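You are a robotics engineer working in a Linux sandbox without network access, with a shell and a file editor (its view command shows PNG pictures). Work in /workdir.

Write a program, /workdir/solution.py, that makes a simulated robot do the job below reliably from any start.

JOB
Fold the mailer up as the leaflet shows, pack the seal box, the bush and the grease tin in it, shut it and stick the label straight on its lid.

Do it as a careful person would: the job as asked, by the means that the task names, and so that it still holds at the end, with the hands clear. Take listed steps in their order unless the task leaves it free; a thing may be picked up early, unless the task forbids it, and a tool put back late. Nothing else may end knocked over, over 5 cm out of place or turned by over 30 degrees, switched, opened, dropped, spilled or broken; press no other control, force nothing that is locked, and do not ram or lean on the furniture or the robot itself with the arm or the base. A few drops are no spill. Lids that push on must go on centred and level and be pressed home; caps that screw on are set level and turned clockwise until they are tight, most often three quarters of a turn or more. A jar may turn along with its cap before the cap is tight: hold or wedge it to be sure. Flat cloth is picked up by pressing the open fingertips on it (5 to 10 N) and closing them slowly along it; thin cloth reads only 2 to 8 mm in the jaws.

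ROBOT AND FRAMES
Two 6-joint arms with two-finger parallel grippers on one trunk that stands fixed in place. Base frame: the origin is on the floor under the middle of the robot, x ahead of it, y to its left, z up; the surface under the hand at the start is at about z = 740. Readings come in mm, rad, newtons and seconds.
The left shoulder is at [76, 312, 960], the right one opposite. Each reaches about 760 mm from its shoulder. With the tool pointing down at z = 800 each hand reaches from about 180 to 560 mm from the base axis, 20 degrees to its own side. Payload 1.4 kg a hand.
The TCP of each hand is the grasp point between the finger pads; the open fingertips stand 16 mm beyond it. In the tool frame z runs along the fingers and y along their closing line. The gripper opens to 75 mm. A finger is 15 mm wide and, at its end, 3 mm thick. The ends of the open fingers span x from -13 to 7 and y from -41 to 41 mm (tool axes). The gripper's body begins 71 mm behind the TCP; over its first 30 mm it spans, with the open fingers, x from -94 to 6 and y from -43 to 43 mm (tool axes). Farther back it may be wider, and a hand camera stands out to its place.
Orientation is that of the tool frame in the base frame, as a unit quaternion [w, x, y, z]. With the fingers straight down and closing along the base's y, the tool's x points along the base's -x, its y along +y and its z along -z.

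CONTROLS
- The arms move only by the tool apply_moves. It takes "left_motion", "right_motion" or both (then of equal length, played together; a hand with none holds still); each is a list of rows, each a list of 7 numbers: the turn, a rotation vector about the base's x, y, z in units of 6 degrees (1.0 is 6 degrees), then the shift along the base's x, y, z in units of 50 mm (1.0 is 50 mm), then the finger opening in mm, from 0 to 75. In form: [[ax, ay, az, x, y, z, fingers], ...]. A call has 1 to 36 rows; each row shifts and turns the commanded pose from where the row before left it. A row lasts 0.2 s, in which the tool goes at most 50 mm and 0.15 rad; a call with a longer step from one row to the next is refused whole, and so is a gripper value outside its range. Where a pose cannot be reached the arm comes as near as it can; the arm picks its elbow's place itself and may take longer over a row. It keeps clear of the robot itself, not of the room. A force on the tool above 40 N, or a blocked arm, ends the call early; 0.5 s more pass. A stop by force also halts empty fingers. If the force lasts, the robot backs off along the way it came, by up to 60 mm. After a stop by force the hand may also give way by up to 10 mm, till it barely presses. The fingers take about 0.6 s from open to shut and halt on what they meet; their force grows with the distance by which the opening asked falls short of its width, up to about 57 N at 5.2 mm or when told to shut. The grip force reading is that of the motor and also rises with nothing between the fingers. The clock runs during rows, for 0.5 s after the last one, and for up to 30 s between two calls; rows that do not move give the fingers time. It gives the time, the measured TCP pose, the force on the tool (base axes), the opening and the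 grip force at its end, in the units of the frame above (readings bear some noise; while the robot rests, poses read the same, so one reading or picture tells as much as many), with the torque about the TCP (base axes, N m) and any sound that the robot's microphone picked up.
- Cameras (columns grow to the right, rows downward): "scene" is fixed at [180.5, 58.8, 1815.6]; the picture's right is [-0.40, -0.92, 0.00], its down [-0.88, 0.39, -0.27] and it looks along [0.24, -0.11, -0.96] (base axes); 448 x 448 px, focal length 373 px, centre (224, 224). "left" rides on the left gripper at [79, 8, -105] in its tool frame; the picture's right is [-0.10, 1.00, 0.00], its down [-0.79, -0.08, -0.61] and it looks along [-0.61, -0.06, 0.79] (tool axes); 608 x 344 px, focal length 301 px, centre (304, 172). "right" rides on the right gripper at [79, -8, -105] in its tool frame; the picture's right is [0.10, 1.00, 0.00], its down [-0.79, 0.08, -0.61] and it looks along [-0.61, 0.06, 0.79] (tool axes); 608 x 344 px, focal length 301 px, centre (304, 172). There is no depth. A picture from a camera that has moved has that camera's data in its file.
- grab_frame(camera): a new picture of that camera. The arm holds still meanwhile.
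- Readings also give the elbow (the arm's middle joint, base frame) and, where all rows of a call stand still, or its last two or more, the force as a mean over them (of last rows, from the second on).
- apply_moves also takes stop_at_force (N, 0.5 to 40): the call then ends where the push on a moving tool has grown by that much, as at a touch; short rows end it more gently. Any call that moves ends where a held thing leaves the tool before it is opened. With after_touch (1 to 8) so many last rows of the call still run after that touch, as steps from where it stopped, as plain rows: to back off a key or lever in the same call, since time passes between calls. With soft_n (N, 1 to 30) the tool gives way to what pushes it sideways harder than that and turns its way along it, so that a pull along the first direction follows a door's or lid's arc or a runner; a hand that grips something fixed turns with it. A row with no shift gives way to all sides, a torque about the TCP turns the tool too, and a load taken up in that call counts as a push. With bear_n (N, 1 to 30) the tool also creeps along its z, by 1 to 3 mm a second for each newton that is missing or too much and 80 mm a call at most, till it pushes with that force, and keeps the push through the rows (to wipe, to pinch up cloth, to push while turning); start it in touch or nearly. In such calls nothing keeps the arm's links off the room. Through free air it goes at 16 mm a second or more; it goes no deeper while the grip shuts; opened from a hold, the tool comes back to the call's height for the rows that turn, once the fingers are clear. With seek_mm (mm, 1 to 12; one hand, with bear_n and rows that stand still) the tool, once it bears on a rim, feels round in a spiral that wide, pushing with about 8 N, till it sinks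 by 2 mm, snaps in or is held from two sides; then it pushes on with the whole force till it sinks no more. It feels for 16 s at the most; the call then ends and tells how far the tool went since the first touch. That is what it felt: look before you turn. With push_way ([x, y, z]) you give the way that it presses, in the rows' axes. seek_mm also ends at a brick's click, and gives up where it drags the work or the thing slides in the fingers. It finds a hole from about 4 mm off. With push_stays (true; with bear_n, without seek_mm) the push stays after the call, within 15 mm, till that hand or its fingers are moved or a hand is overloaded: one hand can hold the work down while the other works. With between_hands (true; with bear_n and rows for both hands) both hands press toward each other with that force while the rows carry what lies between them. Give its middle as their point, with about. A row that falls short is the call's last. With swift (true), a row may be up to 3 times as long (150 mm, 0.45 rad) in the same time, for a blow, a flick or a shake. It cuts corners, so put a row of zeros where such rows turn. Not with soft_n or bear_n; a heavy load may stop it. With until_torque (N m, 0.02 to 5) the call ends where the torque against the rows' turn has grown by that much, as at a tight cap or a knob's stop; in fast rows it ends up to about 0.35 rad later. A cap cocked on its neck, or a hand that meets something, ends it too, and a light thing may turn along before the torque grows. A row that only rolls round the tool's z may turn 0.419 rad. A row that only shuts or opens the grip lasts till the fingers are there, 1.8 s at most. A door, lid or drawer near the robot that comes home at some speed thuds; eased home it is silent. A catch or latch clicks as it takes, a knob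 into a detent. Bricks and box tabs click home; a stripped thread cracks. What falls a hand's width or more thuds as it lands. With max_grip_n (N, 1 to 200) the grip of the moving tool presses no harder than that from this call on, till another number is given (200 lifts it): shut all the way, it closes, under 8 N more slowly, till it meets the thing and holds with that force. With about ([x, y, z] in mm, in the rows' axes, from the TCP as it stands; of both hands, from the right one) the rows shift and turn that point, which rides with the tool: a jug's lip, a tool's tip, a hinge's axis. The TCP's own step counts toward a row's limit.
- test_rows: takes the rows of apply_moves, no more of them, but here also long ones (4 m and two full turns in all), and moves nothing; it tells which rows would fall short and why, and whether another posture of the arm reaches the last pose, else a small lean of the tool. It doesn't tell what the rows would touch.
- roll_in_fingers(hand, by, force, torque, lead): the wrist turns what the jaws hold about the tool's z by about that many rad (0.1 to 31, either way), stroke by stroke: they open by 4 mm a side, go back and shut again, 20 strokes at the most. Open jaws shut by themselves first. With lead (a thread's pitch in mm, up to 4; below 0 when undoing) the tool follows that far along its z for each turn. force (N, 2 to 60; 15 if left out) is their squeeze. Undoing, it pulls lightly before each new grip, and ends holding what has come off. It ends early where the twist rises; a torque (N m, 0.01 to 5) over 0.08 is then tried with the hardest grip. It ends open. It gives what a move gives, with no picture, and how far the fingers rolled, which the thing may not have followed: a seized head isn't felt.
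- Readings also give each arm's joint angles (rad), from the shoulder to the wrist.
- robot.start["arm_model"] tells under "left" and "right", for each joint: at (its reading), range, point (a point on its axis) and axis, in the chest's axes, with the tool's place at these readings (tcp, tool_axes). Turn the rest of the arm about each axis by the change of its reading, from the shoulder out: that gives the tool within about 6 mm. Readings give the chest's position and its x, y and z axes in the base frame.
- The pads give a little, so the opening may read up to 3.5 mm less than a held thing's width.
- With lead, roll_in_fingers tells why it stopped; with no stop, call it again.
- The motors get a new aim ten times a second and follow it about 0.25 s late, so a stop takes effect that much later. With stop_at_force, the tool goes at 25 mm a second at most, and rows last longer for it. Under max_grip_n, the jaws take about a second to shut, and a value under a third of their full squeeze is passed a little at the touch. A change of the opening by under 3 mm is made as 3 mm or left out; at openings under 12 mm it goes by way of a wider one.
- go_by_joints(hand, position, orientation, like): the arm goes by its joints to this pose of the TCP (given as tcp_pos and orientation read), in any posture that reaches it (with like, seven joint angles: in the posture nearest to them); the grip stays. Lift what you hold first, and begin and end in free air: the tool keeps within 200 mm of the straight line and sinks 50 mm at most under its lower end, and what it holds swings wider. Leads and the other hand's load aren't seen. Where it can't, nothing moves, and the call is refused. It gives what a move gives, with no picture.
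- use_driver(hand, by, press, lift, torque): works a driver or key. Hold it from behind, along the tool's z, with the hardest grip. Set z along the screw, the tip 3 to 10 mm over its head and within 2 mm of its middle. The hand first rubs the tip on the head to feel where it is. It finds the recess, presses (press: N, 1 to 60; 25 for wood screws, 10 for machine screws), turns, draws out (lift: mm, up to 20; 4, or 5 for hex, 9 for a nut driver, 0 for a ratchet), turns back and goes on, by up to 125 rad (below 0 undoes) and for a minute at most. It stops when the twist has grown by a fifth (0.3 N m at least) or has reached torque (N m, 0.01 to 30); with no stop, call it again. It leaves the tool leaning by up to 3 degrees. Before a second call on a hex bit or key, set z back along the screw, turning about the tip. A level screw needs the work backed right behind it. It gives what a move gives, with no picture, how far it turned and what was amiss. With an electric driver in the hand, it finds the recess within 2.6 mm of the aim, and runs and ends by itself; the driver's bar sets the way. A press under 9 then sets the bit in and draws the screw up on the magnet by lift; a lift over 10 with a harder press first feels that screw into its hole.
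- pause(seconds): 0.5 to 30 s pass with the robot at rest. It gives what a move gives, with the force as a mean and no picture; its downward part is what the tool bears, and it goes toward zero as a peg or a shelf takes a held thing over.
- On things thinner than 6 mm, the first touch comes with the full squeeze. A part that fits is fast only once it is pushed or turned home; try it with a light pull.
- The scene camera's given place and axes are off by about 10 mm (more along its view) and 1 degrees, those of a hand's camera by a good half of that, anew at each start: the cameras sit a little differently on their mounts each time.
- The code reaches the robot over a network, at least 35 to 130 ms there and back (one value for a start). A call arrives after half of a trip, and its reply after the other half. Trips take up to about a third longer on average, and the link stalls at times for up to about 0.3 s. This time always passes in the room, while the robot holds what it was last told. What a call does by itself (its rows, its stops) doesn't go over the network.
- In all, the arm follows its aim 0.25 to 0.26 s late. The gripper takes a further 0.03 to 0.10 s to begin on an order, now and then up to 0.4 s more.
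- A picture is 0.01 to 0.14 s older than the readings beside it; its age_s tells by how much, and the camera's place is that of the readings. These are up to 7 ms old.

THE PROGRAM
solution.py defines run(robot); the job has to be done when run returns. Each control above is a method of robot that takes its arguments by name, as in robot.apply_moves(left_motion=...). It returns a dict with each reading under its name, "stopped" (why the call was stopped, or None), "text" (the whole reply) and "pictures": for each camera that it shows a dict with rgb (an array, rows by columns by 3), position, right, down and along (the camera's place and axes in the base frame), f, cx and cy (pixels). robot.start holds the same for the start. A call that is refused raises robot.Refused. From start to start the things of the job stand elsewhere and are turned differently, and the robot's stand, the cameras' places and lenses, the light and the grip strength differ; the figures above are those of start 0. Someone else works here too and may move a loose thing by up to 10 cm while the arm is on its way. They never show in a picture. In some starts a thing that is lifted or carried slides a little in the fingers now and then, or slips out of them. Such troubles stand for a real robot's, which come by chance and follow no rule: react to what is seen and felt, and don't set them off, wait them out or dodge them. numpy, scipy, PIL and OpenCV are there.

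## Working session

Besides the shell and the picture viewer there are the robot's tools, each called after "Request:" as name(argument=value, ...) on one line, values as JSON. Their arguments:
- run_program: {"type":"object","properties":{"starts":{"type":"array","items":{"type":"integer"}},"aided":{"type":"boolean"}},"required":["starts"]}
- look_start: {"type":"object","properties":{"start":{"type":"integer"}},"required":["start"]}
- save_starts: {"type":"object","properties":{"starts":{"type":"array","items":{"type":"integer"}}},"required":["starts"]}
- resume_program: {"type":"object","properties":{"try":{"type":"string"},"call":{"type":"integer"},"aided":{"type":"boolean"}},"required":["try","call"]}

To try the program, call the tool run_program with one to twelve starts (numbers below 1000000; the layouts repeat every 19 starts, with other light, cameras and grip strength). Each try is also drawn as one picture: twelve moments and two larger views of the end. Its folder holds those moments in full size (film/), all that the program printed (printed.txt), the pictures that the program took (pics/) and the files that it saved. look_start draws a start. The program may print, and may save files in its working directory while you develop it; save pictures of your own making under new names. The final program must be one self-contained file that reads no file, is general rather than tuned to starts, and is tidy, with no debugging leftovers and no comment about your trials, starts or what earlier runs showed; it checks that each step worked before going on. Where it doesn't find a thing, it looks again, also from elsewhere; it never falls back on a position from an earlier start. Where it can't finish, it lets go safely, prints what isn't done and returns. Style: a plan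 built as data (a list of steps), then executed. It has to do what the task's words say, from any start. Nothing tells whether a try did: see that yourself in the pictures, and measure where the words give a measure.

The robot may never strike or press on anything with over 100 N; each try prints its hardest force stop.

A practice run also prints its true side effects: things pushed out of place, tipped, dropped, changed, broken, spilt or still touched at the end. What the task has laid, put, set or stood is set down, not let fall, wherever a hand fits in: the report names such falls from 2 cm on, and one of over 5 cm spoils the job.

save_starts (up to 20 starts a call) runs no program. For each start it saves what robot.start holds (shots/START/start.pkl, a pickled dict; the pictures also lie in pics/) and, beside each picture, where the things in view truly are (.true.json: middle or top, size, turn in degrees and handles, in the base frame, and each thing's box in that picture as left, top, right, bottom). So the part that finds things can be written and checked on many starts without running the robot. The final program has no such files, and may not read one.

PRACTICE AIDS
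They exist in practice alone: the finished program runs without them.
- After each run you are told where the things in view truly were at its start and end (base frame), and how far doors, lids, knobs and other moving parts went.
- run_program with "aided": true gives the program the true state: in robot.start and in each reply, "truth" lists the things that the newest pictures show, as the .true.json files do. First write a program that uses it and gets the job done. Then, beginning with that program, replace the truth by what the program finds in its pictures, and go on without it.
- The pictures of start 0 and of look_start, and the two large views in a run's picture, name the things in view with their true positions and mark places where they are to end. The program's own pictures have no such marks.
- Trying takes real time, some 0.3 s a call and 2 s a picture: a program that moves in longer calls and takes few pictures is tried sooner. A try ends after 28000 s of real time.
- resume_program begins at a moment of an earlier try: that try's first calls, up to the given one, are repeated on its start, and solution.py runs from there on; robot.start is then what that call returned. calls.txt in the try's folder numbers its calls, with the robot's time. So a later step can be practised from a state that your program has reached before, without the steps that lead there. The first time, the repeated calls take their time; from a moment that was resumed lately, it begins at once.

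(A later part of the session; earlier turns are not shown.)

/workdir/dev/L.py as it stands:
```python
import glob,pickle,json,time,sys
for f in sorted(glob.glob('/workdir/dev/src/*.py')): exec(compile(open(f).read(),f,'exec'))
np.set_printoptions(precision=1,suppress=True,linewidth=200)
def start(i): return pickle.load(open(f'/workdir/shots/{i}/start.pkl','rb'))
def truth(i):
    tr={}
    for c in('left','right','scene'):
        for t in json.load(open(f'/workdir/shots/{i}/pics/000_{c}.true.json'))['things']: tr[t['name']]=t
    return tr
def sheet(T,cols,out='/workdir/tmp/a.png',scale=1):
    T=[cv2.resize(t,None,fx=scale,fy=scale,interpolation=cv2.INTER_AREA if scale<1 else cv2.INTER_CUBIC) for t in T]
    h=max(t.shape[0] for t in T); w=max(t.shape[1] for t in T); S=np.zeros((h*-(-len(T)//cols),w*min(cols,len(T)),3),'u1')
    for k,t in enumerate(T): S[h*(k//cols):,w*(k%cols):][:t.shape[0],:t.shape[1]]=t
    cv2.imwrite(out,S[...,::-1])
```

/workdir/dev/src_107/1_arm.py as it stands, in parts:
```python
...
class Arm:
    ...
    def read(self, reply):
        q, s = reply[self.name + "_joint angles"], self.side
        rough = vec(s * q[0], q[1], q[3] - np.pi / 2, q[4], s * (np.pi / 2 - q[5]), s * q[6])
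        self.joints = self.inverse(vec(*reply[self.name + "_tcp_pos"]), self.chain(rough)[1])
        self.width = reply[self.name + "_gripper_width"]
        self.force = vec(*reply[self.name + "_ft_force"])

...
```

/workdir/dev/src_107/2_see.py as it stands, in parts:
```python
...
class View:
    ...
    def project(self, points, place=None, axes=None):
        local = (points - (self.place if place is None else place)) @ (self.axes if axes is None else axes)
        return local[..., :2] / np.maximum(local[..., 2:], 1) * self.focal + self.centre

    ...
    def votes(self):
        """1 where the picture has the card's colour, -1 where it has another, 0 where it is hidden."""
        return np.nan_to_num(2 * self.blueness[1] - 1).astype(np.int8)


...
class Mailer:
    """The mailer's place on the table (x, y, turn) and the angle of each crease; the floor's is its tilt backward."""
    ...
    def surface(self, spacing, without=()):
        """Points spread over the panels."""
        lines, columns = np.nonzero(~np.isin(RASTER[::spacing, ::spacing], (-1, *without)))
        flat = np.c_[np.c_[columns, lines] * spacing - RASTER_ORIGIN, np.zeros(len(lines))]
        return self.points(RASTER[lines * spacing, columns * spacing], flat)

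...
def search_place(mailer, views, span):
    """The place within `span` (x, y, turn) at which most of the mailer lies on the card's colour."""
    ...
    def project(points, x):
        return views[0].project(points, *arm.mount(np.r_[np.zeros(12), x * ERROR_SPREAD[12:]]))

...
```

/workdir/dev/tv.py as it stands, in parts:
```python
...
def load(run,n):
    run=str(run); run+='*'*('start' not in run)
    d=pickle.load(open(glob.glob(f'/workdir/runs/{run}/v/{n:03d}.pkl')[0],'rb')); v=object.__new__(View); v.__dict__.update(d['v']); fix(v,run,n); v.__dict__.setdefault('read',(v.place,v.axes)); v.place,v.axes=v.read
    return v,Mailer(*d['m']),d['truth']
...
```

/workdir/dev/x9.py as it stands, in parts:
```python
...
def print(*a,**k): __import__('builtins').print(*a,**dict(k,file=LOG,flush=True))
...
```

```bash
cd /workdir; cat dev/src/2_see.py
```

```text
# ---------------------------------------------------------------- pictures

def outward(project, points, tangents, normals):
    """Pixel positions of edge points and the unit normals there that point the way of `normals`."""
    pixels = project(points)
    across = unit((project(points + tangents) - pixels)[:, ::-1] * (1, -1))
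    return pixels, across * np.sign(((project(points + normals) - pixels) * across).sum(1))[:, None]


def sample(image, pixels, order=1):
    return map_coordinates(image, [pixels[..., 1], pixels[..., 0]], order=order, cval=np.nan, output=float)


def find_edges(image, inside, pixels, normals, reach):
    """Seeks, within `reach` px along each normal, where `image` drops on leaving the mask `inside`.

    Returns the places and the drops as a share of the level within (nan where nothing is seen).
    """
    steps = np.arange(-reach - 3, reach + 3.1, 0.5)
    probes = pixels[:, None] + normals[:, None] * steps[:, None]
    level = sample(image, probes)
    drop = (level[:, 3:-9] - level[:, 9:-3]) / np.maximum(level[:, 1:-11], 20)
    drop *= sample(inside, probes[:, 1:-11], 0)
    merit = np.minimum(np.nan_to_num(drop), 1) + 0.05 * np.nan_to_num(drop) - 0.35 * np.abs(steps[6:-6]) / reach
    rows, best = np.arange(len(pixels))[:, None], merit.argmax(1)[:, None]
    around = best + 6 + np.arange(-4, 4)
    slope = np.nan_to_num(level[rows, around] - level[rows, around + 1]).clip(0) + 1e-6
    offset = (slope * (steps[around] + 0.25)).sum(1) / slope.sum(1)
    return pixels + normals * offset[:, None], drop[rows, best][:, 0]


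class View:
    """A picture, its camera's pose, and what the hands hide in it."""

    def __init__(self, picture, place, axes, hands):
        self.rgb, self.place, self.axes, self.read = picture["rgb"], place, axes, (place, axes)
        self.focal, self.centre = picture["f"], vec(picture["cx"], picture["cy"]) - 0.5
        self.hidden = self.covered(hands)

    def covered(self, bodies):
        """Where these convex bodies show in the picture, with a margin."""
        mask = np.zeros(self.rgb.shape[:2], np.uint8)
        for corners in bodies:
            between = filled(corners, 5)
            ahead = between[(between - self.place) @ self.axes[:, 2] > 15]
            if len(ahead) > 2:
                cv2.fillConvexPoly(mask, cv2.convexHull(self.project(ahead).astype(np.int32)), 1)
        return cv2.dilate(mask, np.ones((13, 13), np.uint8)) > 0

    def project(self, points, place=None, axes=None):
        local = (points - (self.place if place is None else place)) @ (self.axes if axes is None else axes)
        return local[..., :2] / np.maximum(local[..., 2:], 1) * self.focal + self.centre

    def rays(self, pixels):
        return unit(np.c_[(pixels - self.centre) / self.focal, np.ones(len(pixels))] @ self.axes.T)

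    def on_plane(self, pixels, height):
        rays = self.rays(np.asarray(pixels, float).reshape(-1, 2))
        return self.place + rays * ((height - self.place[2]) / np.minimum(rays[:, 2:], -1e-3))

    @cached_property
    def blueness(self):
        """How much blue exceeds red, and where the picture has the card's colour (nan if hidden)."""
        red, green, blue = np.moveaxis(self.rgb.astype(np.float32), 2, 0)
        excess = blue - red
        card = (excess > 0.2 * (blue + red) + 4) & (green - red > 0.2 * excess)
        return np.where(self.hidden, np.nan, excess), np.where(self.hidden, np.nan, card)

    @cached_property
    def votes(self):
        """1 where the picture has the card's colour, -1 where it has another, 0 where it is hidden."""
        return np.nan_to_num(2 * self.blueness[1] - 1).astype(np.int8)


# ---------------------------------------------------------------- the mailer

CARD, PIXELS_PER_POINT = 2.6, 25
Panel = namedtuple("Panel", "parent hinge out corners")


def mailer_panels():
    """The blank's panels: what each hangs on, a point of its crease, the way out from it, its outline."""
    def both(half):
        return half + [(-u, v) for u, v in half[::-1]]

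    def flip(corners, u_sign, v_sign=1):
        return [(u * u_sign, v * v_sign) for u, v in corners][::u_sign * v_sign]

    def strip(u0, half0, u1, half1):
        return [(u0, -half0), (u1, -half1), (u1, half1), (u0, half0)]

    ear = [(87.3, 57), (130, 57.5), (136.6, 61), (136.6, 94.8), (111.7, 109), (87.3, 110.6)]
    wing = [(80, 114.5), (86.8, 116.7), (98.5, 122), (109, 131.3), (119, 143.8), (129.1, 159.8),
            (129.2, 193.8), (80, 211.1)]
    tuck = [(74.8, 218.3), (74.8, 249.4), (72.8, 257.6), (68.5, 264.1), (62.5, 268.7), (54.1, 270.9)]
    panels = {
        "floor": Panel(None, (0, 54), (0, -1), both([(90.8, -54), (90.8, 54)])),
        "front wall": Panel("floor", (0, -54), (0, -1),
                            both([(4, -102), (9, -106), (11, -112.5), (87.3, -112.5), (87.3, -54)])),
        "back wall": Panel("floor", (0, 54), (0, 1), both([(87.3, 54), (87.3, 113)])),
        "lid": Panel("back wall", (0, 113), (0, 1), both([(80, 113), (80, 218.3)])),
        "tuck flap": Panel("lid", (0, 218.3), (0, 1), both(tuck)),
    }
    for s, side in NAME.items():
        for name, parent, u, corners in (
                ("front ear", "front wall", 87.3, flip(ear, 1, -1)),
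                ("back ear", "back wall", 87.3, ear),
                ("lid wing", "lid", 80, wing),
                ("outer wall", "floor", 90.8, strip(90.8, 55.3, 150, 55.3)),
                ("wall top", side + " outer wall", 150, strip(150, 51.3, 156.6, 51)),
                ("inner wall", side + " wall top", 156.6, strip(156.6, 51, 212.4, 48.2))):
            panels[f"{side} {name}"] = Panel(parent, (s * u, 0), (s, 0), flip(corners, s))
    return panels


PANELS = mailer_panels()
RASTER_ORIGIN = vec(220, 120)


def blank_raster():
    """The flat blank at 1 px per mm, each panel filled with its number."""
    raster = np.full((400, 440), -1, np.int16)
    for number, panel in enumerate(PANELS.values()):
        cv2.fillPoly(raster, [np.round(panel.corners + RASTER_ORIGIN).astype(np.int32)], number)
    return raster


def blank_borders():
    """Points along the panels' borders: panel number, place, outward normal, and whether it is a cut."""
    rows = []
    for number, panel in enumerate(PANELS.values()):
        corners = np.array(panel.corners, float)
        for a, b in zip(corners, np.roll(corners, -1, 0)):
            along = unit(b - a)
            normal = vec(along[1], -along[0])
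            for distance in np.arange(2.5, norm(b - a) - 2.4, 3.5):
                point = a + along * distance
                column, line = np.round(point + 1.6 * normal + RASTER_ORIGIN).astype(int)
                rows.append((number, *point, 0, *normal, 0, RASTER[line, column] < 0))
    rows = np.array(rows)
    return rows[:, 0].astype(int), rows[:, 1:4], rows[:, 4:7], rows[:, 7] > 0


RASTER = blank_raster()
BORDER_PANEL, BORDER_POINT, BORDER_NORMAL, BORDER_CUT = blank_borders()
OUTLINES = [np.pad(vec(*panel.corners), ((0, 0), (0, 1))) for panel in PANELS.values()]


def rolled_in(side):
    """The creases that a rolled side wall holds fast, with their angles."""
    angles = {"outer wall": 90, "wall top": 82, "inner wall": 98, "front ear": 90, "back ear": 90}
    return {f"{NAME[side]} {name}": angle for name, angle in angles.items()}


class Mailer:
    """The mailer's place on the table (x, y, turn) and the angle of each crease; the floor's is its tilt backward."""

    def __init__(self, place, folds=None):
        self.place = vec(*place)
        self.folds = dict(folds or dict.fromkeys(PANELS, 0.0))

    def changed(self, shift=0, folds=()):
        return Mailer(self.place + shift, {**self.folds, **dict(folds)})

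    @property
    def origin(self):
        return vec(*self.place[:2], TABLE)

    @property
    def axes(self):
        return rz(self.place[2])

    @property
    def walled(self):
        """The sides whose walls are rolled in."""
        return [side for side in NAME if all(abs(self.folds[name] - angle) < 25 for name, angle in rolled_in(side).items())]

    def frames(self):
        """For each panel, the turn and shift that take its middle sheet from the blank to the room."""
        frames = {None: (self.axes, self.origin + UP * CARD / 2)}
        for name, panel in PANELS.items():
            axes, shift = frames[panel.parent]
            (out_u, out_v), hinge = panel.out, vec(*panel.hinge, 0)
            fold = ry(-out_u * self.folds[name]) if out_u else rx(out_v * self.folds[name])
            frames[name] = axes @ fold, shift + axes @ (hinge - fold @ hinge)
        return (np.array([frames[name][k] for name in PANELS]) for k in (0, 1))

    def points(self, numbers, flat):
        axes, shifts = self.frames()
        return np.einsum("nij,nj->ni", axes[numbers], flat) + shifts[numbers]

    def surface(self, spacing, without=()):
        """Points spread over the panels."""
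        lines, columns = np.nonzero(~np.isin(RASTER[::spacing, ::spacing], (-1, *without)))
        flat = np.c_[np.c_[columns, lines] * spacing - RASTER_ORIGIN, np.zeros(len(lines))]
        return self.points(RASTER[lines * spacing, columns * spacing], flat)

    def depth(self, eye, rays):
        """How far each ray goes before it meets a panel."""
        axes, shifts = self.frames()
        eyes, local = np.einsum("pji,pj->pi", axes, eye - shifts), rays @ axes
        reach = -eyes[:, None, 2] / np.where(np.abs(local[..., 2]) < 1e-6, 1e-6, local[..., 2])
        spot = eyes[:, None, :2] + local[..., :2] * reach[..., None] + RASTER_ORIGIN
        spot = np.round(spot.clip(0, (439, 399))).astype(int)
        met = (RASTER[spot[..., 1], spot[..., 0]] == np.arange(len(PANELS))[:, None]) & (reach > 0)
        return np.where(met, reach, np.inf).min(0)

    def edges(self, view, only=slice(None)):
        """The border points at which this view should show the card's colour end.

        Returns their panels, their places on the blank, their pixels and the outward normals there.
        """
        numbers, flat, cut = BORDER_PANEL[only], BORDER_POINT[only], BORDER_CUT[only]
        axes = next(self.frames())[numbers]
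        faces = axes[:, :, 2]
        normals = np.einsum("nij,nj->ni", axes, BORDER_NORMAL[only])
        toward = view.place - self.points(numbers, flat)
        distance, facing = norm(toward), (unit(toward) * faces).sum(1)
        flat = flat + np.outer(np.sign(facing), UP * CARD / 2)
        points = self.points(numbers, flat)
        pixels, across = outward(view.project, points, np.cross(faces, normals), normals)
        seen = self.depth(view.place, unit(points - normals - view.place)) > distance - 3 - 3 / (abs(facing) + 0.01)
        alone = np.isinf(self.depth(view.place, view.rays(pixels + across * (2 + 3 * view.focal / distance)[:, None])))
        rim = cut & ((unit(toward) * normals).sum(1) * CARD * view.focal / distance > 1.2)
        keep = seen & (alone | rim) & (abs(facing) > 0.15) & (toward @ view.axes[:, 2] < -30)
        return numbers[keep], flat[keep], pixels[keep], across[keep]


def match_edges(mailer, view, reach, only=slice(None)):
    """Pairs the mailer's borders with edges in a view; also tells how many were looked for."""
    numbers, flat, pixels, across = mailer.edges(view, only)
    found, drop = find_edges(*view.blueness, pixels, across, reach)
    good = np.nan_to_num(drop) > 0.55
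    return (numbers[good], flat[good], found[good], across[good]), int(np.isfinite(drop).sum())


def support(mailer, views, reach=2, only=slice(None)):
    """How many border points show an edge where they should, and how many could."""
    matches = [match_edges(mailer, view, reach, only) for view in views]
    return vec(sum(len(match[0]) for match, _ in matches), sum(count for _, count in matches))


def cover(mailer, views):
    """How many pixels of the card's colour the mailer covers in the views, less how many others."""
    outlines, total = [flat @ axes.T + shift for flat, axes, shift in zip(OUTLINES, *mailer.frames())], 0
    for view in views:
        mask = np.zeros(view.hidden.shape, np.uint8)
        for outline in outlines:
            cv2.fillPoly(mask, [(8 * view.project(outline)).astype(np.int32)], 1, shift=3)
        total += cv2.mean(view.votes, mask)[0] * cv2.countNonZero(mask)
    return total


def search_place(mailer, views, span):
    """The place within `span` (x, y, turn) at which most of the mailer lies on the card's colour."""
    body = (mailer.surface(12) - mailer.origin) @ mailer.axes
    maps = [np.pad(np.minimum(view.votes, 2 * view.votes), 1) for view in views]
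    place = mailer.place
    for scale in (1, 0.2):
        dx, dy, turns = (np.linspace(-s, s, n) * scale for s, n in zip(span, (21, 21, 13)))
        shifts, scores = block(dx + place[0], dy + place[1], (TABLE,)), 0
        points = np.array([body @ rz(place[2] + turn).T + shifts[:, None] for turn in turns], np.float32)
        for view, merit in zip(views, maps):
            spot = (view.project(points) + 1.5).clip(0, np.array(merit.shape[::-1]) - 1).astype(int)
            scores = scores + merit[spot[..., 1], spot[..., 0]].sum(-1)
        turn, shift = np.unravel_index(np.argmax(scores), scores.shape)
        place = vec(*shifts[shift, :2], place[2] + turns[turn])
    return Mailer(place, mailer.folds)


def refine(mailer, views, creases, reaches, give=0.2):
    """Fits the mailer's place, these creases and small errors of the cameras to the edges in the views.

    `give` is the weight, in px per mm, that keeps the place where it was. The views take their new poses.
    """
    count = 3 + len(creases)
    weights = np.r_[np.full(3, give), np.full(len(creases), 0.3), np.tile((1, 1, 1, 4, 4, 4), len(views))]

    def changed(x):
        folds = ((name, mailer.folds[name] + d) for name, d in zip(creases, x[3:]))
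        return mailer.changed(x[:3], folds), [(view.read[0] + d[:3], rotation(d[3:]) @ view.read[1])
                                              for view, d in zip(views, x[count:].reshape(-1, 6))]

    x = np.concatenate([np.zeros(count)] + [np.r_[view.place - view.read[0], turn_of(view.axes @ view.read[1].T)]
                                            for view in views])
    fitted = mailer
    for reach in reaches:
        matches = [match_edges(fitted, view, reach)[0] for view in views]
        scale = max(reach / 4, 0.8)

        def misfit(x):
            trial, poses = changed(x)
            gaps = np.concatenate([((view.project(trial.points(numbers, flat), *pose) - found) * across).sum(1)
                                   for view, pose, (numbers, flat, found, across) in zip(views, poses, matches)])
            return np.r_[np.sign(gaps) * np.sqrt(np.log1p((gaps / scale) ** 2)) * min(scale, 1), x * weights]

        x = least_squares(misfit, x, max_nfev=8).x
        fitted, poses = changed(x)
        for view, pose in zip(views, poses):
            view.place, view.axes = pose
    return fitted


def carried_by(*creases):
    """The numbers of the panels that turn with these creases."""
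    family = list(creases)
    for name, panel in PANELS.items():
        family += [name] * (panel.parent in family)
    return [list(PANELS).index(name) for name in family]


def surprise(mailer, guess):
    """What it counts against a mailer that its creases are not as guessed, in border points."""
    return 2 * sum(np.log1p(((angle - guess.folds[name]) / 6) ** 2) for name, angle in mailer.folds.items())


def climb(guess, views, ranges):
    """Shifts a guess and turns its creases, in ever smaller steps, for as long as it covers the card better."""
    def merit(trial):
        return cover(trial, views) / PIXELS_PER_POINT - surprise(trial, guess)

    best, mailer = merit(guess), guess
    for size, creases in ((16, ()), (8, ()), (4, ()), (4, ranges), (2, ranges), (1, ranges)):
        moves = [(sign * size * shift, (), 0) for shift in np.diag((1, 1, 0.4)) for sign in (1, -1)]
        moves += [(0, [name], 1.5 * sign * size) for name in creases for sign in (1, -1)]
        before = None
        while best != before:
            before = best
            for shift, names, turn in moves:
                trial = mailer.changed(shift, {name: np.clip(mailer.folds[name] + turn, *ranges[name]) for name in names})
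                best, mailer = max((best, mailer), (merit(trial), trial), key=lambda entry: entry[0])
    return mailer


def likeness(mailer, guess, views, only=slice(None)):
    return support(mailer, views, 2, only) @ (1, -0.65) + cover(mailer, views) / PIXELS_PER_POINT - surprise(mailer, guess)


def scan_crease(mailer, guess, views, crease, low, high):
    """Tries a crease over its range and keeps the angle that the views bear out best."""
    only = np.isin(BORDER_PANEL, carried_by(crease))
    trials = [mailer.changed(folds={crease: angle}) for angle in np.arange(low, high + 1, 2.0)]
    return max(trials, key=lambda trial: likeness(trial, guess, views, only))


def settle(guess, views, ranges):
    """Fits a guess at the mailer to the views. Returns its likeness, the mailer and the views with their new poses.

    The creases named in `ranges` may be anywhere within them, and other bent ones may have sprung back a little.
    """
    views, fast = [copy(view) for view in views], {name: a for side in guess.walled for name, a in rolled_in(side).items()}
    fast.update({f"{name} lid wing": 90 for name in NAME.values() if guess.folds["lid"] > 72})
    bent = {name: (min(a, 0.75 * a) - 6, max(a, 0.75 * a) + 6) for name, a in guess.folds.items() if abs(a) > 3}
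    ranges = {name: ranges.get(name) or bent[name] for name in PANELS
              if name in {**bent, **ranges} and name not in fast and not name.endswith("top")}
    guess = guess.changed(folds=fast)
    mailer = refine(climb(guess, views, ranges), views, list(ranges), (6, 3))
    for name, limits in ranges.items():
        mailer = scan_crease(mailer, guess, views, name, *limits)
    mailer = refine(mailer, views, list(ranges), (4, 3))
    mailer = mailer.changed(folds={name: np.clip(mailer.folds[name], *limits) for name, limits in ranges.items()})
    return likeness(mailer, guess, views), mailer, views


def track(guesses, views, ranges):
    """The mailer as the views show it, and the share of its edges that they bear out."""
    _, mailer, views = max((settle(guess, views, ranges) for guess in guesses), key=lambda entry: entry[0])
    found, sought = support(mailer, views)
    return mailer, found / max(sought, 100)


def locate_camera(mailer, view):
    """The camera's pose from the blank's outline, with a weight matrix for it; None if it won't fit."""
    place, axes, x = view.place, view.axes, np.zeros(6)
    for reach in (36, 24, 14, 8, 4, 3):
        (numbers, flat, found, across), count = match_edges(mailer, view, reach)
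        if len(found) < 40:
            return None
        points = mailer.points(numbers, flat)

        def misfit(x):
            pixels = view.project(points, place + x[:3], rotation(x[3:] / 3.5) @ axes)
            return np.r_[((pixels - found) * across).sum(1), x * reach / 150]

        fit = least_squares(misfit, x, loss="cauchy", f_scale=reach / 5)
        x = fit.x
        view.place, view.axes = place + x[:3], rotation(x[3:] / 3.5) @ axes
    if np.median(np.abs(fit.fun[:-6])) > 0.45 or len(found) < 0.7 * count:
        return None
    spread = np.linalg.inv(fit.jac.T @ fit.jac) * 0.3 ** 2 + np.eye(6) * 0.6 ** 2
    return np.linalg.cholesky(np.linalg.inv(spread)).T


def locate_fingers(arm, views):
    """Points on the open fingertips' outline (tool axes), their pixels and the outline's normals."""
    tint = np.mean([np.abs(view.rgb[..., 2].astype(float) - view.rgb[..., 0]) for view in views], 0)
    grey = np.median(tint[:110]) - tint
    inside = (grey > 0.5 * np.median(grey[230:270, 150:190])).astype(float)
    corners = np.array([(7, 7, -5), (7, 3, 16), (7, 0, 16), (-7, 0, 16), (-19, 0, 0)]) + (0, arm.width / 2, 0)
    rows = [(mirror * (a + (b - a) * k), mirror * unit(b - a), mirror * vec(*normal))
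            for mirror in (vec(1, 1, 1), vec(1, -1, 1))
            for a, b, normal, shares in zip(corners, corners[1:], [(0, 1, 0), (0, 0, 1), (0, -1, 0), (0, -1, 0)],
                                            [np.linspace(0.1, 0.85, 6), (0.4, 0.5, 0.6), (0.3, 0.5, 0.7), (0.3, 0.6)])
            for k in shares]
    points, tangents, normals = map(np.array, zip(*rows))
    x = np.zeros(6)

    def project(points, x):
        return views[0].project(points, *arm.mount(np.r_[np.zeros(12), x * ERROR_SPREAD[12:]]))

    for reach in (28, 20, 12, 6, 3, 3):
        pixels, across = outward(lambda p: project(p, x), points, tangents, normals)
        found, drop = find_edges(grey, inside, pixels, across, reach)
        good = np.nan_to_num(drop) > 0.35
        x = least_squares(lambda x: np.r_[((project(points, x) - found) * across).sum(1)[good], x * 0.5],
                          x, loss="soft_l1", f_scale=reach / 4).x
    return points[good], found[good], across[good]
```

```bash
cd /workdir; cat dev/tv.py; cat dev/x9.py; cat dev/crop.py; python3 - <<'E'
import cv2,numpy as np
d='runs/107_start60/v/'
ims=[cv2.imread(d+f) for f in ['004_right.png','005_left.png','007_right.png','008_left.png','010_right.png','011_left.png','013_right.png','014_left.png']]
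s=cv2.imread(d+'002_scene.png'); s=cv2.resize(s,(688,688))
g=np.vstack([np.hstack(ims[i:i+2]) for i in range(0,8,2)]); g=cv2.resize(g,None,fx=.5,fy=.5)
cv2.imwrite('tmp/a.png',np.hstack([s,g]))
E
```

```text
"""tv.py run n1,n2 [ranges] : offline tracker test on recorded views; draws model edges"""
exec(open('/workdir/dev/L.py').read())
def fix(v,run,n):
    if v.rgb is None: v.rgb=cv2.imread(glob.glob(f'/workdir/runs/{run}/v/{n:03d}_*.png')[0])[...,::-1].copy(); v.hidden=np.unpackbits(v.hidden).reshape(v.rgb.shape[:2])>0
def load(run,n):
    run=str(run); run+='*'*('start' not in run)
    d=pickle.load(open(glob.glob(f'/workdir/runs/{run}/v/{n:03d}.pkl')[0],'rb')); v=object.__new__(View); v.__dict__.update(d['v']); fix(v,run,n); v.__dict__.setdefault('read',(v.place,v.axes)); v.place,v.axes=v.read
    return v,Mailer(*d['m']),d['truth']
def draw(m,v,k=2):
    im=cv2.resize(v.rgb,None,fx=k,fy=k,interpolation=cv2.INTER_CUBIC); n,f,p,a=m.edges(v); found,drop=find_edges(*v.blueness,p,a,2)
    for q,d in zip(p,drop):
        if np.isfinite(d): cv2.circle(im,tuple(int(x) for x in (q+.5)*k),1,(0,255,0) if d>.55 else (255,0,0),-1)
    return im[::-1,::-1].copy()
def short(n): return ''.join(w[0] for w in n.split())
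def report(m,T):
    t=T.get('mailer'); return (m.place-(*t['centre'][:2],t['yaw']) if t else m.place),{short(k):(round(a),round(T.get('mailer '+k,{}).get('now',-99))) for k,a in m.folds.items() if abs(a)>3 or abs(T.get('mailer '+k,{}).get('now',0))>3}
if __name__=='__main__' and len(sys.argv)>2:
    L=[load(sys.argv[1],int(n)) for n in sys.argv[2].split(',')]; V=[l[0] for l in L]; T={}
    for l in L: T.update(l[2])
    t=time.time(); m,sh=track(L[0][1],V,eval(sys.argv[3]) if len(sys.argv)>3 else {},(30,30,10)); print(*report(m,T),round(sh,2),round(time.time()-t,1),[(v.place-v.read[0],turn_of(v.axes@v.read[1].T)) for v in V]); sheet([draw(m,v) for v in V],1)
CELL=[None]; TRUST=[0]
def judged_look(cell,ranges=(),shift=0):
    if DRY:
        cell.home(); cell.travel({side: cell.abreast(side) for side in NAME}); cell.clicked=True; cell.views=[0]; cell.mailer=cell.mailer.changed(shift+np.random.randn(3)*(2,2,.7),{k:np.float64(a) for k,a in {**cell.mailer.folds,**dict(ranges)}.items()}); return
    _look(cell,ranges,shift); cell.scene_view(); T=cell.robot.recent(); m=T.get('mailer'); M=cell.mailer
    if not m: return
    p=vec(*m['centre'][:2],m['yaw']); e=M.place-p-cell.off-np.r_[np.cross(UP*np.radians(cell.off[2]),np.r_[p[:2]-cell.p0[:2],0])[:2],0]
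    tf={k:T['mailer '+k]['now'] for k in M.folds if 'mailer '+k in T}
    bad={k:a for k,a in tf.items() if abs(a-M.folds[k])>(14 if k[-3:]in('ear','top') or 'inner' in k else 8)}; far=norm(e[:2])>9 or abs(e[2])>3
    say('  ',cell.robot.n,'at',p.astype(int),'err',e,'share',round(SHARE[0],2),' '.join(f'{short(k)}={tf.get(k,-99):.0f}/{M.folds[k]:.0f}' for k in M.folds if k in bad or k in(ranges or{}) or abs(tf.get(k,0)-cell.seen.get(k,0))>6 and k in tf),'BAD'*bool(bad or far))
    cell.seen.update(tf)
    if TRUST[0]: cell.mailer=M.changed(-e*far,bad)
Cell.look=judged_look
SHARE=[0]; _track=track
def track(*a): r=_track(*a); SHARE[0]=r[1]; return r
STEP=[None]; _attempt=attempt
def attempt(c,steps):
    STEP[0]=steps[0]; r=_attempt(c,steps); save(c,steps[0].title+' '+('ok' if r else 'FAILED')); return r
_mr=make_room
def make_room(c,steps):
    a=_mr(c,steps); say('  ',c.robot.n,'go',a[:1],[int(n.rooms(c,c.mailer.place[None])[0]) for n in c.needs[steps[0].title]]); return a
_slide=slide
def slide(c,p): say('  ',c.robot.n,'slide',c.mailer.place.round(),p); _slide(c,p)
_ma=move_aside
def move_aside(c,k): p=c.parts[k]; _ma(c,k); say('  ',c.robot.n,'aside',k,p.round(),c.parts[k])
_cal=calibrate
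def calibrate(c,k):
    CELL[0]=c; v=_cal(c,k); m=c.robot.truth.get('mailer'); c.seen={}
    if m: c.p0=vec(*m['centre'][:2],m['yaw']); c.off=c.mailer.place-c.p0; say('off',c.off)
    return v
_re=rehearse
def rehearse(c,p): _re(c,p); save(c,'ready')
def print(*a,**k): __import__('builtins').print(*a,**dict(k,file=LOG,flush=True))
_run=run
@guard
def run(robot): _run(Spy(robot))
_T=Trouble.__init__
def _ti(s,*a):
    _T(s,*a); import inspect; say('   raised in',[f'{f.function}:{f.lineno}' for f in inspect.stack()[1:7] if f.function not in('traced','traced2','_move')])
Trouble.__init__=_ti
_w=Cell.watch
def loud_watch(c,f,rg=None):
    if DRY: return Rehearsal.watch(c,f)
    r=_w(c,f,rg); T=c.robot.recent(); say('  ',c.robot.n,'watch',*[f"{short(k)}={T.get('mailer '+k,{}).get('now',-99):.1f}/{r.folds[k]:.1f}" for k in (rg or('front wall','back wall'))],'w',*[round(a.width) for a in c.arms.values()],r.place-c.mailer.place); return r
Cell.watch=loud_watch
_route=route
def route(c,s,g):
    t=time.time(); r=_route(c,s,g)
    a=c.arms[s]; P=obstacles(c); G=[round(hand_gap(Way(*a.pose(q),max(w,a.width*c.holds(s))),P)) for q,w,_ in a.sample(r,True)]
    if min(G)<6: say('  ',c.robot.n,'tight',NAME[s][0],sys._getframe(3).f_code.co_name,sys._getframe(2).f_code.co_name,np.argmin(G),len(G),min(G))
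    if len(r)>1 and not DRY: say('  ',c.robot.n,'detour',NAME[s][0],len(r)-1,sys._getframe(3).f_code.co_name,round(time.time()-t,1))
    return r
if DRY: support=lambda *a:vec(99,99)
if DRY: settle=lambda m,v,r:(0,m,v); likeness=lambda m,*a: m.folds['lid']
_fl=fit_label
def fit_label(v,m,a):
    r=_fl(v,m,a); c=CELL[0]; say('  ',c.robot.n,'label fit',r[0],round(r[1],2)); return r
_lc=Cell.look_closely
def loud_lc(c,s,creases=(),covers=()):
    v,m=_lc(c,s,creases,covers)
    if not DRY and c.mailer.folds['lid']>70: w=copy(v); w.hidden=v.hidden|v.covered(covers); say('  ',c.robot.n,'lid fit',m.place-c.mailer.place,v.place-v.read[0],support(m,[w]))
    return v,m
Cell.look_closely=loud_lc
"""crop.py cols scale x0 y0 x1 y1 files.. (pictures turned upright first)"""
import sys,cv2,numpy as np,os
c=int(sys.argv[1]); k=float(sys.argv[2]); x0,y0,x1,y1=map(int,sys.argv[3:7]); T=[]
for f in sys.argv[7:]:
    im=cv2.imread(f); im=im if 'scene' in f or 'film' in f else im[::-1,::-1]; im=cv2.resize(im[y0:y1,x0:x1],None,fx=k,fy=k,interpolation=cv2.INTER_CUBIC if k>1 else cv2.INTER_AREA); cv2.putText(im,os.path.basename(f)[:6],(2,12),0,.45,(0,255,255)); T.append(im)
h=max(t.shape[0] for t in T); w=max(t.shape[1] for t in T); S=np.zeros((h*-(-len(T)//c),w*min(c,len(T)),3),'u1')
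for i,t in enumerate(T): S[h*(i//c):,w*(i%c):][:t.shape[0],:t.shape[1]]=t
cv2.imwrite('/workdir/tmp/a.png',S)
```

View /workdir/tmp/a.png

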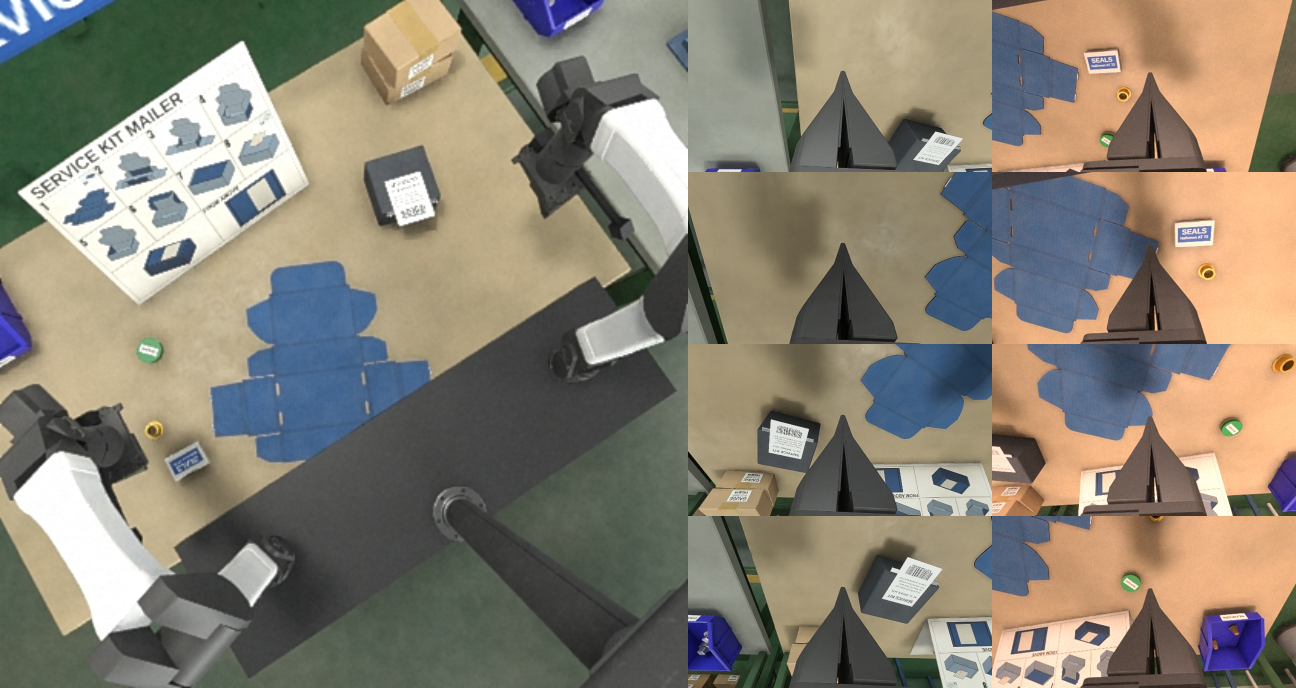

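```bash
cd /workdir; cat > tmp/s60.py <<'E'
import sys; sys.argv=['x']; exec(open('/workdir/dev/tv.py').read())
R='107_start60'
for ns in ([2,4,5,7,8,10,11,13,14],[35,37,38,40,41,43,44,46,47]):
    L=[load(R,n) for n in ns]; V=[l[0] for l in L]
    m=search_place(Mailer((340,0,-90)),V,(180,260,54)); print(m.place, L[0][2]['mailer']['centre'],L[0][2]['mailer']['yaw'])
    for v in V:
        t=L[0][2]['mailer']; T=Mailer((*t['centre'][:2],t['yaw'])); p=v.project(T.surface(12)).round().astype(int); ok=(p>=0).all(1)&(p<v.rgb.shape[1::-1]).all(1); p=p[ok]; p=p[~v.hidden[p[:,1],p[:,0]]]
        if len(p)>10:
            c=v.rgb[p[:,1],p[:,0]].astype(float); print(len(p),np.median(c,0),np.median((c[:,2]-c[:,0])/(c[:,2]+c[:,0])).round(2),v.votes[p[:,1],p[:,0]].mean().round(2))
E
python3 tmp/s60.py; cat dev/L.py | head -30
```

```text
[ 124.    57.2 -102.6] [245.0, 94.0, 741.0] -115.0
649 [ 72. 105. 145.] 0.34 0.8
31 [174. 159. 130.] -0.16 -0.74
273 [ 82.  98. 123.] 0.2 -0.66
316 [ 58.  87. 118.] 0.35 0.6
586 [ 88. 106. 132.] 0.2 -0.58
345 [ 62.  94. 128.] 0.35 0.77
378 [ 93. 110. 136.] 0.2 -0.62
36 [164. 150. 124.] -0.16 -0.22
118 [ 82.   97.  122.5] 0.2 -0.64
[124.   67.6 -90. ] [245.0, 94.0, 741.0] -115.0
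649 [ 72. 105. 146.] 0.34 0.8
237 [ 65.  97. 131.] 0.34 0.59
497 [ 86. 102. 126.] 0.2 -0.69
359 [ 61.  91. 125.] 0.35 0.79
460 [ 83. 100. 125.] 0.2 -0.56
509 [ 55.  83. 112.] 0.35 0.78
396 [ 80.  96. 120.] 0.21 -0.5
192 [ 67.  99. 133.] 0.33 0.41
347 [ 85. 102. 128.] 0.2 -0.65
import glob,pickle,json,time,sys
for f in sorted(glob.glob('/workdir/dev/src/*.py')): exec(compile(open(f).read(),f,'exec'))
np.set_printoptions(precision=1,suppress=True,linewidth=200)
def start(i): return pickle.load(open(f'/workdir/shots/{i}/start.pkl','rb'))
def truth(i):
    tr={}
    for c in('left','right','scene'):
        for t in json.load(open(f'/workdir/shots/{i}/pics/000_{c}.true.json'))['things']: tr[t['name']]=t
    return tr
def sheet(T,cols,out='/workdir/tmp/a.png',scale=1):
    T=[cv2.resize(t,None,fx=scale,fy=scale,interpolation=cv2.INTER_AREA if scale<1 else cv2.INTER_CUBIC) for t in T]
    h=max(t.shape[0] for t in T); w=max(t.shape[1] for t in T); S=np.zeros((h*-(-len(T)//cols),w*min(cols,len(T)),3),'u1')
    for k,t in enumerate(T): S[h*(k//cols):,w*(k%cols):][:t.shape[0],:t.shape[1]]=t
    cv2.imwrite(out,S[...,::-1])
```

```bash
cd /workdir; cat dev/src/2_things.py; ls shots 2>/dev/null | tr '\n' ' '
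```

```text
# ---------------------------------------------------------------- the parts, the label and the table

# A part: the test for its colour, the height and size of what has that colour, its width in the jaws,
# and its place in the mailer with the hand's lean there.
Part = namedtuple("Part", "colour height size width force place lean")
PARTS = {
    "seal box": Part(lambda warm, yellow: (warm < -0.05) & (yellow < -0.16), 17, (59, 28), 46, 8, (37, 4), 36),
    "grease tin": Part(lambda warm, yellow: (warm < -0.2) & (yellow > 0.2), 15, (48, 47), 47, 13, (-38, 18), 39),
    "bush": Part(lambda warm, yellow: (warm > 0.05) & (yellow > 0.55), 7.5, (37, 33), 26, 15, (-11, -24), 20),
}
LABEL_SIZE, FEEDER_HEIGHT = (90, 70), 75
MAP_CORNER, MAP_SIZE = vec(100, -700), (750, 1400)


def chroma(view):
    """The picture's log ratios of red to green and of green to blue."""
    logs = np.log(cv2.GaussianBlur(view.rgb.astype(np.float32), (0, 0), 0.6) + 8)
    return logs[..., 0] - logs[..., 1], logs[..., 1] - logs[..., 2]


def wood(view):
    warm, yellow = chroma(view)
    return (warm > 0.02) & (warm < 0.3) & (yellow > 0.11) & (yellow < 0.5)


def from_above(view, image, height):
    """An image of this view laid on a level plane, at 1 px per mm with x to the right; nan where it is not seen."""
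    lens = np.array([[view.focal, 0, view.centre[0]], [0, view.focal, view.centre[1]], [0, 0, 1]])
    plane = np.c_[np.eye(3)[:, :2], vec(*MAP_CORNER, TABLE + height) - view.place]
    steep = view.rays(np.indices(image.shape)[::-1].reshape(2, -1).T)[:, 2].reshape(image.shape) < -0.3
    return cv2.warpPerspective(np.where(steep & ~view.hidden, image, np.nan).astype(np.float32), lens @ view.axes.T @ plane,
                               MAP_SIZE, flags=cv2.INTER_LINEAR | cv2.WARP_INVERSE_MAP, borderValue=np.nan)


def disc(size):
    return cv2.getStructuringElement(cv2.MORPH_ELLIPSE, (size, size))


def opened(mask, size):
    return cv2.morphologyEx(mask.astype(np.uint8), cv2.MORPH_OPEN, disc(size))


def patches(plan, size):
    """The wholly seen patches of a mask from above, holes filled and spurs cut off: middle, heading and sides."""
    def outlines(mask):
        found = cv2.findContours(mask, cv2.RETR_LIST, cv2.CHAIN_APPROX_NONE)[0]
        return [outline for outline in found if 0.3 < -cv2.contourArea(outline, True) / np.prod(size) < 2]

    mask = cv2.morphologyEx((plan > 0.5).astype(np.uint8), cv2.MORPH_CLOSE, disc(5))
    mask = cv2.drawContours(np.zeros_like(mask), outlines(mask), -1, 1, cv2.FILLED)
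    mask = opened(mask, size[1] // 7 * 2 + 1)
    unseen = cv2.dilate(np.isnan(plan).astype(np.uint8), disc(5))
    for outline in outlines(mask):
        if unseen[outline[:, 0, 1], outline[:, 0, 0]].mean() < 0.05:
            _, sides, angle = cv2.minAreaRect(outline)
            moments = cv2.moments(cv2.convexHull(outline))
            yield (MAP_CORNER + vec(moments["m10"], moments["m01"]) / moments["m00"],
                   angle + 90 * (sides[1] > sides[0]), vec(max(sides), min(sides)) + 0.5)


def ring(middle, radius):
    angles = np.arange(0, 360, 10)
    return middle[:2] + radius * np.c_[cosd(angles), sind(angles)]


def spot_part(name, views, possible=lambda middle: True):
    """Where a part lies, by the view that shows it best: x, y and the heading of its long side; None if none does."""
    part, found = PARTS[name], []
    for view in views:
        ground = from_above(view, wood(view) | (view.blueness[1] == 1), part.height)
        for middle, heading, sides in patches(from_above(view, part.colour(*chroma(view)), part.height), part.size):
            around = sample(ground, ring(middle, part.size[0] / 2 + 20) - MAP_CORNER, 0)
            misfit, sight = np.abs(sides / part.size - 1).max(), np.r_[middle, TABLE] - view.place
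            if misfit < 0.33 and np.nansum(around) > 0.4 * np.isfinite(around).sum() + 1 and possible(middle):
                found.append((norm(sight) ** 2 / -sight[2] * (0.15 + misfit), vec(*middle, heading)))
    return min(found, key=lambda entry: entry[0])[1] if found else None


def area_inside(name, mailer, view):
    """How many square mm of a part's top the view shows within the open mailer, where the light is bluer."""
    part, (warm, yellow) = PARTS[name], chroma(view)
    pale = (abs(warm) < 0.2) & (abs(yellow + 0.07) < 0.18) & (view.rgb.min(2) > 60) & (view.blueness[1] == 0)
    mask = pale if name == "seal box" else part.colour(warm, yellow + 0.18 * (warm < 0))
    points = block(np.arange(-78, 79, 2), np.arange(-48, 49, 2), (CARD + part.height,)) @ mailer.axes.T + mailer.origin
    points = points[mailer.depth(view.place, unit(points - view.place)) > norm(points - view.place)]
    return 4 * np.nansum(sample(opened(mask, 2), view.project(points), 0))


def spot_label(views):
    """Where the views best show a white label on a dark feeder amid bare wood: x, y and turn; None if nowhere."""
    def masks(view):
        bare = wood(view)
        red, _, blue = np.median(view.rgb[bare], 0) if bare.any() else (0, 0, 255)
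        return (view.rgb.min(2) > min(1.35 * blue, 240),
                (view.rgb[..., 0] < 0.7 * red) & ~bare & (view.blueness[1] != 1), bare)

    plans = np.array([[from_above(view, mask, FEEDER_HEIGHT)[::4, ::4].copy() for mask in masks(view)] for view in views])
    shares, found = np.nansum(plans, 0) / (np.isfinite(plans).sum(0) + 0.2), []
    for turn in range(-145, -34, 5):
        u, v = np.moveaxis((np.indices((81, 81)).T - 40) * 4 @ rz(turn)[:2, :2], 2, 0)
        label = (abs(u) < 35) & (abs(v) < 45)
        zones = label, (abs(u) < 55) & (abs(v - 38) < 55) & ~label, abs(np.hypot(u, v - 30) - 115) < 10
        merit = np.prod([cv2.filter2D(share, -1, zone / zone.sum()) for share, zone in zip(shares, zones)], 0)
        _, best, _, spot = cv2.minMaxLoc(merit)
        found.append((best, *(MAP_CORNER + 4 * vec(*spot)), turn))
    merit, *place = max(found)
    return vec(*place) if merit > 0.1 else None


def fit_label(view, middle, axes):
    """By how much (x, y, turn) the label is seen off this pose, and the share of its outline that bears it out."""
    unprinted = cv2.morphologyEx(view.rgb, cv2.MORPH_CLOSE, disc(7)) + 8.0
    white, tint = np.where(view.hidden, np.nan, unprinted.min(2)), np.log(unprinted[..., 0] / unprinted[..., 2])
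    half = vec(*LABEL_SIZE[::-1], 0) / 2
    normals = np.repeat([(1, 0, 0), (0, 1, 0), (-1, 0, 0), (0, -1, 0)], 16, 0)
    tangents = np.cross(UP, normals)
    rim = (normals + tangents * np.tile(np.linspace(-0.85, 0.85, 16), 4)[:, None]) * half
    within = view.project(middle + 0.6 * rim @ axes.T)
    neutral = abs(tint - np.nanmedian(np.r_[sample(tint, within), 0]).clip(-0.25, 0.25)) < 0.15
    paper = white > np.where(neutral, 0.5, 0.75) * np.nanpercentile(np.r_[sample(white, within), 100], 80)
    x = np.zeros(3)

    def project(points, x):
        return view.project(middle + (*x[:2], 0) + points @ (rz(x[2]) @ axes).T)

    for reach in (24, 12, 6, 3):
        pixels, across = outward(lambda points: project(points, x), rim, tangents, normals)
        found, drop = find_edges(white, paper, pixels, across, reach)
        good = np.nan_to_num(drop) > 0.2
        x = least_squares(lambda x: np.r_[((project(rim, x) - found) * across).sum(1)[good], x * 0.05],
                          x, loss="cauchy", f_scale=reach / 4).x
    return x, good.mean()


def feeder_points(label, front):
    """Points that fill the feeder under a label at this place, from this far along the label on."""
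    points = block(np.arange(-58, 59, 3), np.arange(front, 95, 3), np.arange(FEEDER_HEIGHT, 40, -5))
    return points @ rz(label[2]).T + (*label[:2], TABLE)


class Table:
    """What is fixed about the work: the table's front edge, all that stands on it, and the robot's trunk."""

    GRID = 5

    def __init__(self, views, loose, label):
        """Maps where the views show no bare wood, but for the `loose` points, which belong to the job's things."""
        plan = reduce(np.fmax, (from_above(view, wood(view), 0) for view in views))
        bare = opened(plan > 0.5, 15) > 0
        covered = np.zeros(bare.shape, np.uint8)
        for point in (loose - MAP_CORNER).astype(int).tolist():
            cv2.circle(covered, point, 22, 1, cv2.FILLED)
        lines = np.arange(250, MAP_SIZE[1] - 250)
        first = bare[lines].argmax(1)
        edge = (np.c_[first, lines] + MAP_CORNER)[bare[lines, first] & (covered[lines, first] == 0)]
        self.edge = least_squares(lambda line: np.polyval(line, edge[:, 1]) - edge[:, 0], (0, np.median(edge[:, 0])),
                                  loss="cauchy", f_scale=5).x
        inward = self.behind_edge(np.indices(MAP_SIZE).T + MAP_CORNER)
        taken = opened(np.isfinite(plan) & ~bare & (covered == 0) & (inward > 10), 25)
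        depth = cv2.distanceTransform(taken, cv2.DIST_L2, 5)[::self.GRID, ::self.GRID].T
        heights = np.arange(0, 300, self.GRID)
        solid = heights < np.maximum(1.5 * depth, (depth > 0) * (FEEDER_HEIGHT + 2))[..., None]
        self.shape = np.array(solid.shape)
        for zone in TRUNK_ZONES:
            solid[tuple(slice(low, high + 1) for low, high in self.cells(zone))] = True
        solid[self.cells(feeder_points(label, -LABEL_SIZE[0] / 2))] = True
        self.gaps = (distance_transform_edt(~solid) * self.GRID).clip(0, 99).astype(np.uint8)

    def cells(self, points):
        cells = ((points - (*MAP_CORNER, TABLE)) / self.GRID + 0.5).clip(0, self.shape - 1).astype(int)
        return tuple(np.moveaxis(cells, -1, 0))

    def gap(self, points):
        """How far the nearest of these points stays from all that is fixed."""
        return self.gaps[self.cells(points)].min(-1).astype(float)

    def behind_edge(self, points):
        return points[..., 0] - np.polyval(self.edge, points[..., 1])


0 1 10 11 12 13 14 15 16 17 18 2 3 4 5 6 7 8 9 
```

Request:
save_starts(starts=[1000,1001,1002,1003,1004,1005,1006,1007,1008,1009,1010,1011,1012,1013,1014,1015,1016,1017,1018,1019])

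```text
shots/1000: start.pkl, pics/000_scene.true.json, pics/000_right.true.json, pics/000_left.true.json
shots/1001: start.pkl, pics/000_scene.true.json, pics/000_right.true.json, pics/000_left.true.json
shots/1002: start.pkl, pics/000_scene.true.json, pics/000_right.true.json, pics/000_left.true.json
shots/1003: start.pkl, pics/000_scene.true.json, pics/000_right.true.json, pics/000_left.true.json
shots/1004: start.pkl, pics/000_scene.true.json, pics/000_right.true.json, pics/000_left.true.json
shots/1005: start.pkl, pics/000_scene.true.json, pics/000_right.true.json, pics/000_left.true.json
shots/1006: start.pkl, pics/000_scene.true.json, pics/000_right.true.json, pics/000_left.true.json
shots/1007: start.pkl, pics/000_scene.true.json, pics/000_right.true.json, pics/000_left.true.json
shots/1008: start.pkl, pics/000_scene.true.json, pics/000_right.true.json, pics/000_left.true.json
shots/1009: start.pkl, pics/000_scene.true.json, pics/000_right.true.json, pics/000_left.true.json
shots/1010: start.pkl, pics/000_scene.true.json, pics/000_right.true.json, pics/000_left.true.json
shots/1011: start.pkl, pics/000_scene.true.json, pics/000_right.true.json, pics/000_left.true.json
shots/1012: start.pkl, pics/000_scene.true.json, pics/000_right.true.json, pics/000_left.true.json
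shots/1013: start.pkl, pics/000_scene.true.json, pics/000_right.true.json, pics/000_left.true.json
shots/1014: start.pkl, pics/000_scene.true.json, pics/000_right.true.json, pics/000_left.true.json
shots/1015: start.pkl, pics/000_scene.true.json, pics/000_right.true.json, pics/000_left.true.json
shots/1016: start.pkl, pics/000_scene.true.json, pics/000_right.true.json, pics/000_left.true.json
shots/1017: start.pkl, pics/000_scene.true.json, pics/000_right.true.json, pics/000_left.true.json
shots/1018: start.pkl, pics/000_scene.true.json, pics/000_right.true.json, pics/000_left.true.json
shots/1019: start.pkl, pics/000_scene.true.json, pics/000_right.true.json, pics/000_left.true.json
```

Request:
save_starts(starts=[1020,1021,1022,1023,1024,1025,1026,1027,1028,1029,1030,1031,1032,1033,1034,1035,1036,1037,1038,1039])

```text
shots/1020: start.pkl, pics/000_scene.true.json, pics/000_right.true.json, pics/000_left.true.json
shots/1021: start.pkl, pics/000_scene.true.json, pics/000_right.true.json, pics/000_left.true.json
shots/1022: start.pkl, pics/000_scene.true.json, pics/000_right.true.json, pics/000_left.true.json
shots/1023: start.pkl, pics/000_scene.true.json, pics/000_right.true.json, pics/000_left.true.json
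shots/1024: start.pkl, pics/000_scene.true.json, pics/000_right.true.json, pics/000_left.true.json
shots/1025: start.pkl, pics/000_scene.true.json, pics/000_right.true.json, pics/000_left.true.json
shots/1026: start.pkl, pics/000_scene.true.json, pics/000_right.true.json, pics/000_left.true.json
shots/1027: start.pkl, pics/000_scene.true.json, pics/000_right.true.json, pics/000_left.true.json
shots/1028: start.pkl, pics/000_scene.true.json, pics/000_right.true.json, pics/000_left.true.json
shots/1029: start.pkl, pics/000_scene.true.json, pics/000_right.true.json, pics/000_left.true.json
shots/1030: start.pkl, pics/000_scene.true.json, pics/000_right.true.json, pics/000_left.true.json
shots/1031: start.pkl, pics/000_scene.true.json, pics/000_right.true.json, pics/000_left.true.json
shots/1032: start.pkl, pics/000_scene.true.json, pics/000_right.true.json, pics/000_left.true.json
shots/1033: start.pkl, pics/000_scene.true.json, pics/000_right.true.json, pics/000_left.true.json
shots/1034: start.pkl, pics/000_scene.true.json, pics/000_right.true.json, pics/000_left.true.json
shots/1035: start.pkl, pics/000_scene.true.json, pics/000_right.true.json, pics/000_left.true.json
shots/1036: start.pkl, pics/000_scene.true.json, pics/000_right.true.json, pics/000_left.true.json
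shots/1037: start.pkl, pics/000_scene.true.json, pics/000_right.true.json, pics/000_left.true.json
shots/1038: start.pkl, pics/000_scene.true.json, pics/000_right.true.json, pics/000_left.true.json
shots/1039: start.pkl, pics/000_scene.true.json, pics/000_right.true.json, pics/000_left.true.json
```

Request:
save_starts(starts=[1040,1041,1042,1043,1044,1045,1046,1047,1048,1049,1050,1051,1052,1053,1054,1055,1056,1057,1058,60])

```text
shots/1040: start.pkl, pics/000_scene.true.json, pics/000_right.true.json, pics/000_left.true.json
shots/1041: start.pkl, pics/000_scene.true.json, pics/000_right.true.json, pics/000_left.true.json
shots/1042: start.pkl, pics/000_scene.true.json, pics/000_right.true.json, pics/000_left.true.json
shots/1043: start.pkl, pics/000_scene.true.json, pics/000_right.true.json, pics/000_left.true.json
shots/1044: start.pkl, pics/000_scene.true.json, pics/000_right.true.json, pics/000_left.true.json
shots/1045: start.pkl, pics/000_scene.true.json, pics/000_right.true.json, pics/000_left.true.json
shots/1046: start.pkl, pics/000_scene.true.json, pics/000_right.true.json, pics/000_left.true.json
shots/1047: start.pkl, pics/000_scene.true.json, pics/000_right.true.json, pics/000_left.true.json
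shots/1048: start.pkl, pics/000_scene.true.json, pics/000_right.true.json, pics/000_left.true.json
shots/1049: start.pkl, pics/000_scene.true.json, pics/000_right.true.json, pics/000_left.true.json
shots/1050: start.pkl, pics/000_scene.true.json, pics/000_right.true.json, pics/000_left.true.json
shots/1051: start.pkl, pics/000_scene.true.json, pics/000_right.true.json, pics/000_left.true.json
shots/1052: start.pkl, pics/000_scene.true.json, pics/000_right.true.json, pics/000_left.true.json
shots/1053: start.pkl, pics/000_scene.true.json, pics/000_right.true.json, pics/000_left.true.json
shots/1054: start.pkl, pics/000_scene.true.json, pics/000_right.true.json, pics/000_left.true.json
shots/1055: start.pkl, pics/000_scene.true.json, pics/000_right.true.json, pics/000_left.true.json
shots/1056: start.pkl, pics/000_scene.true.json, pics/000_right.true.json, pics/000_left.true.json
shots/1057: start.pkl, pics/000_scene.true.json, pics/000_right.true.json, pics/000_left.true.json
shots/1058: start.pkl, pics/000_scene.true.json, pics/000_right.true.json, pics/000_left.true.json
shots/60: start.pkl, pics/000_scene.true.json, pics/000_right.true.json, pics/000_left.true.json
```

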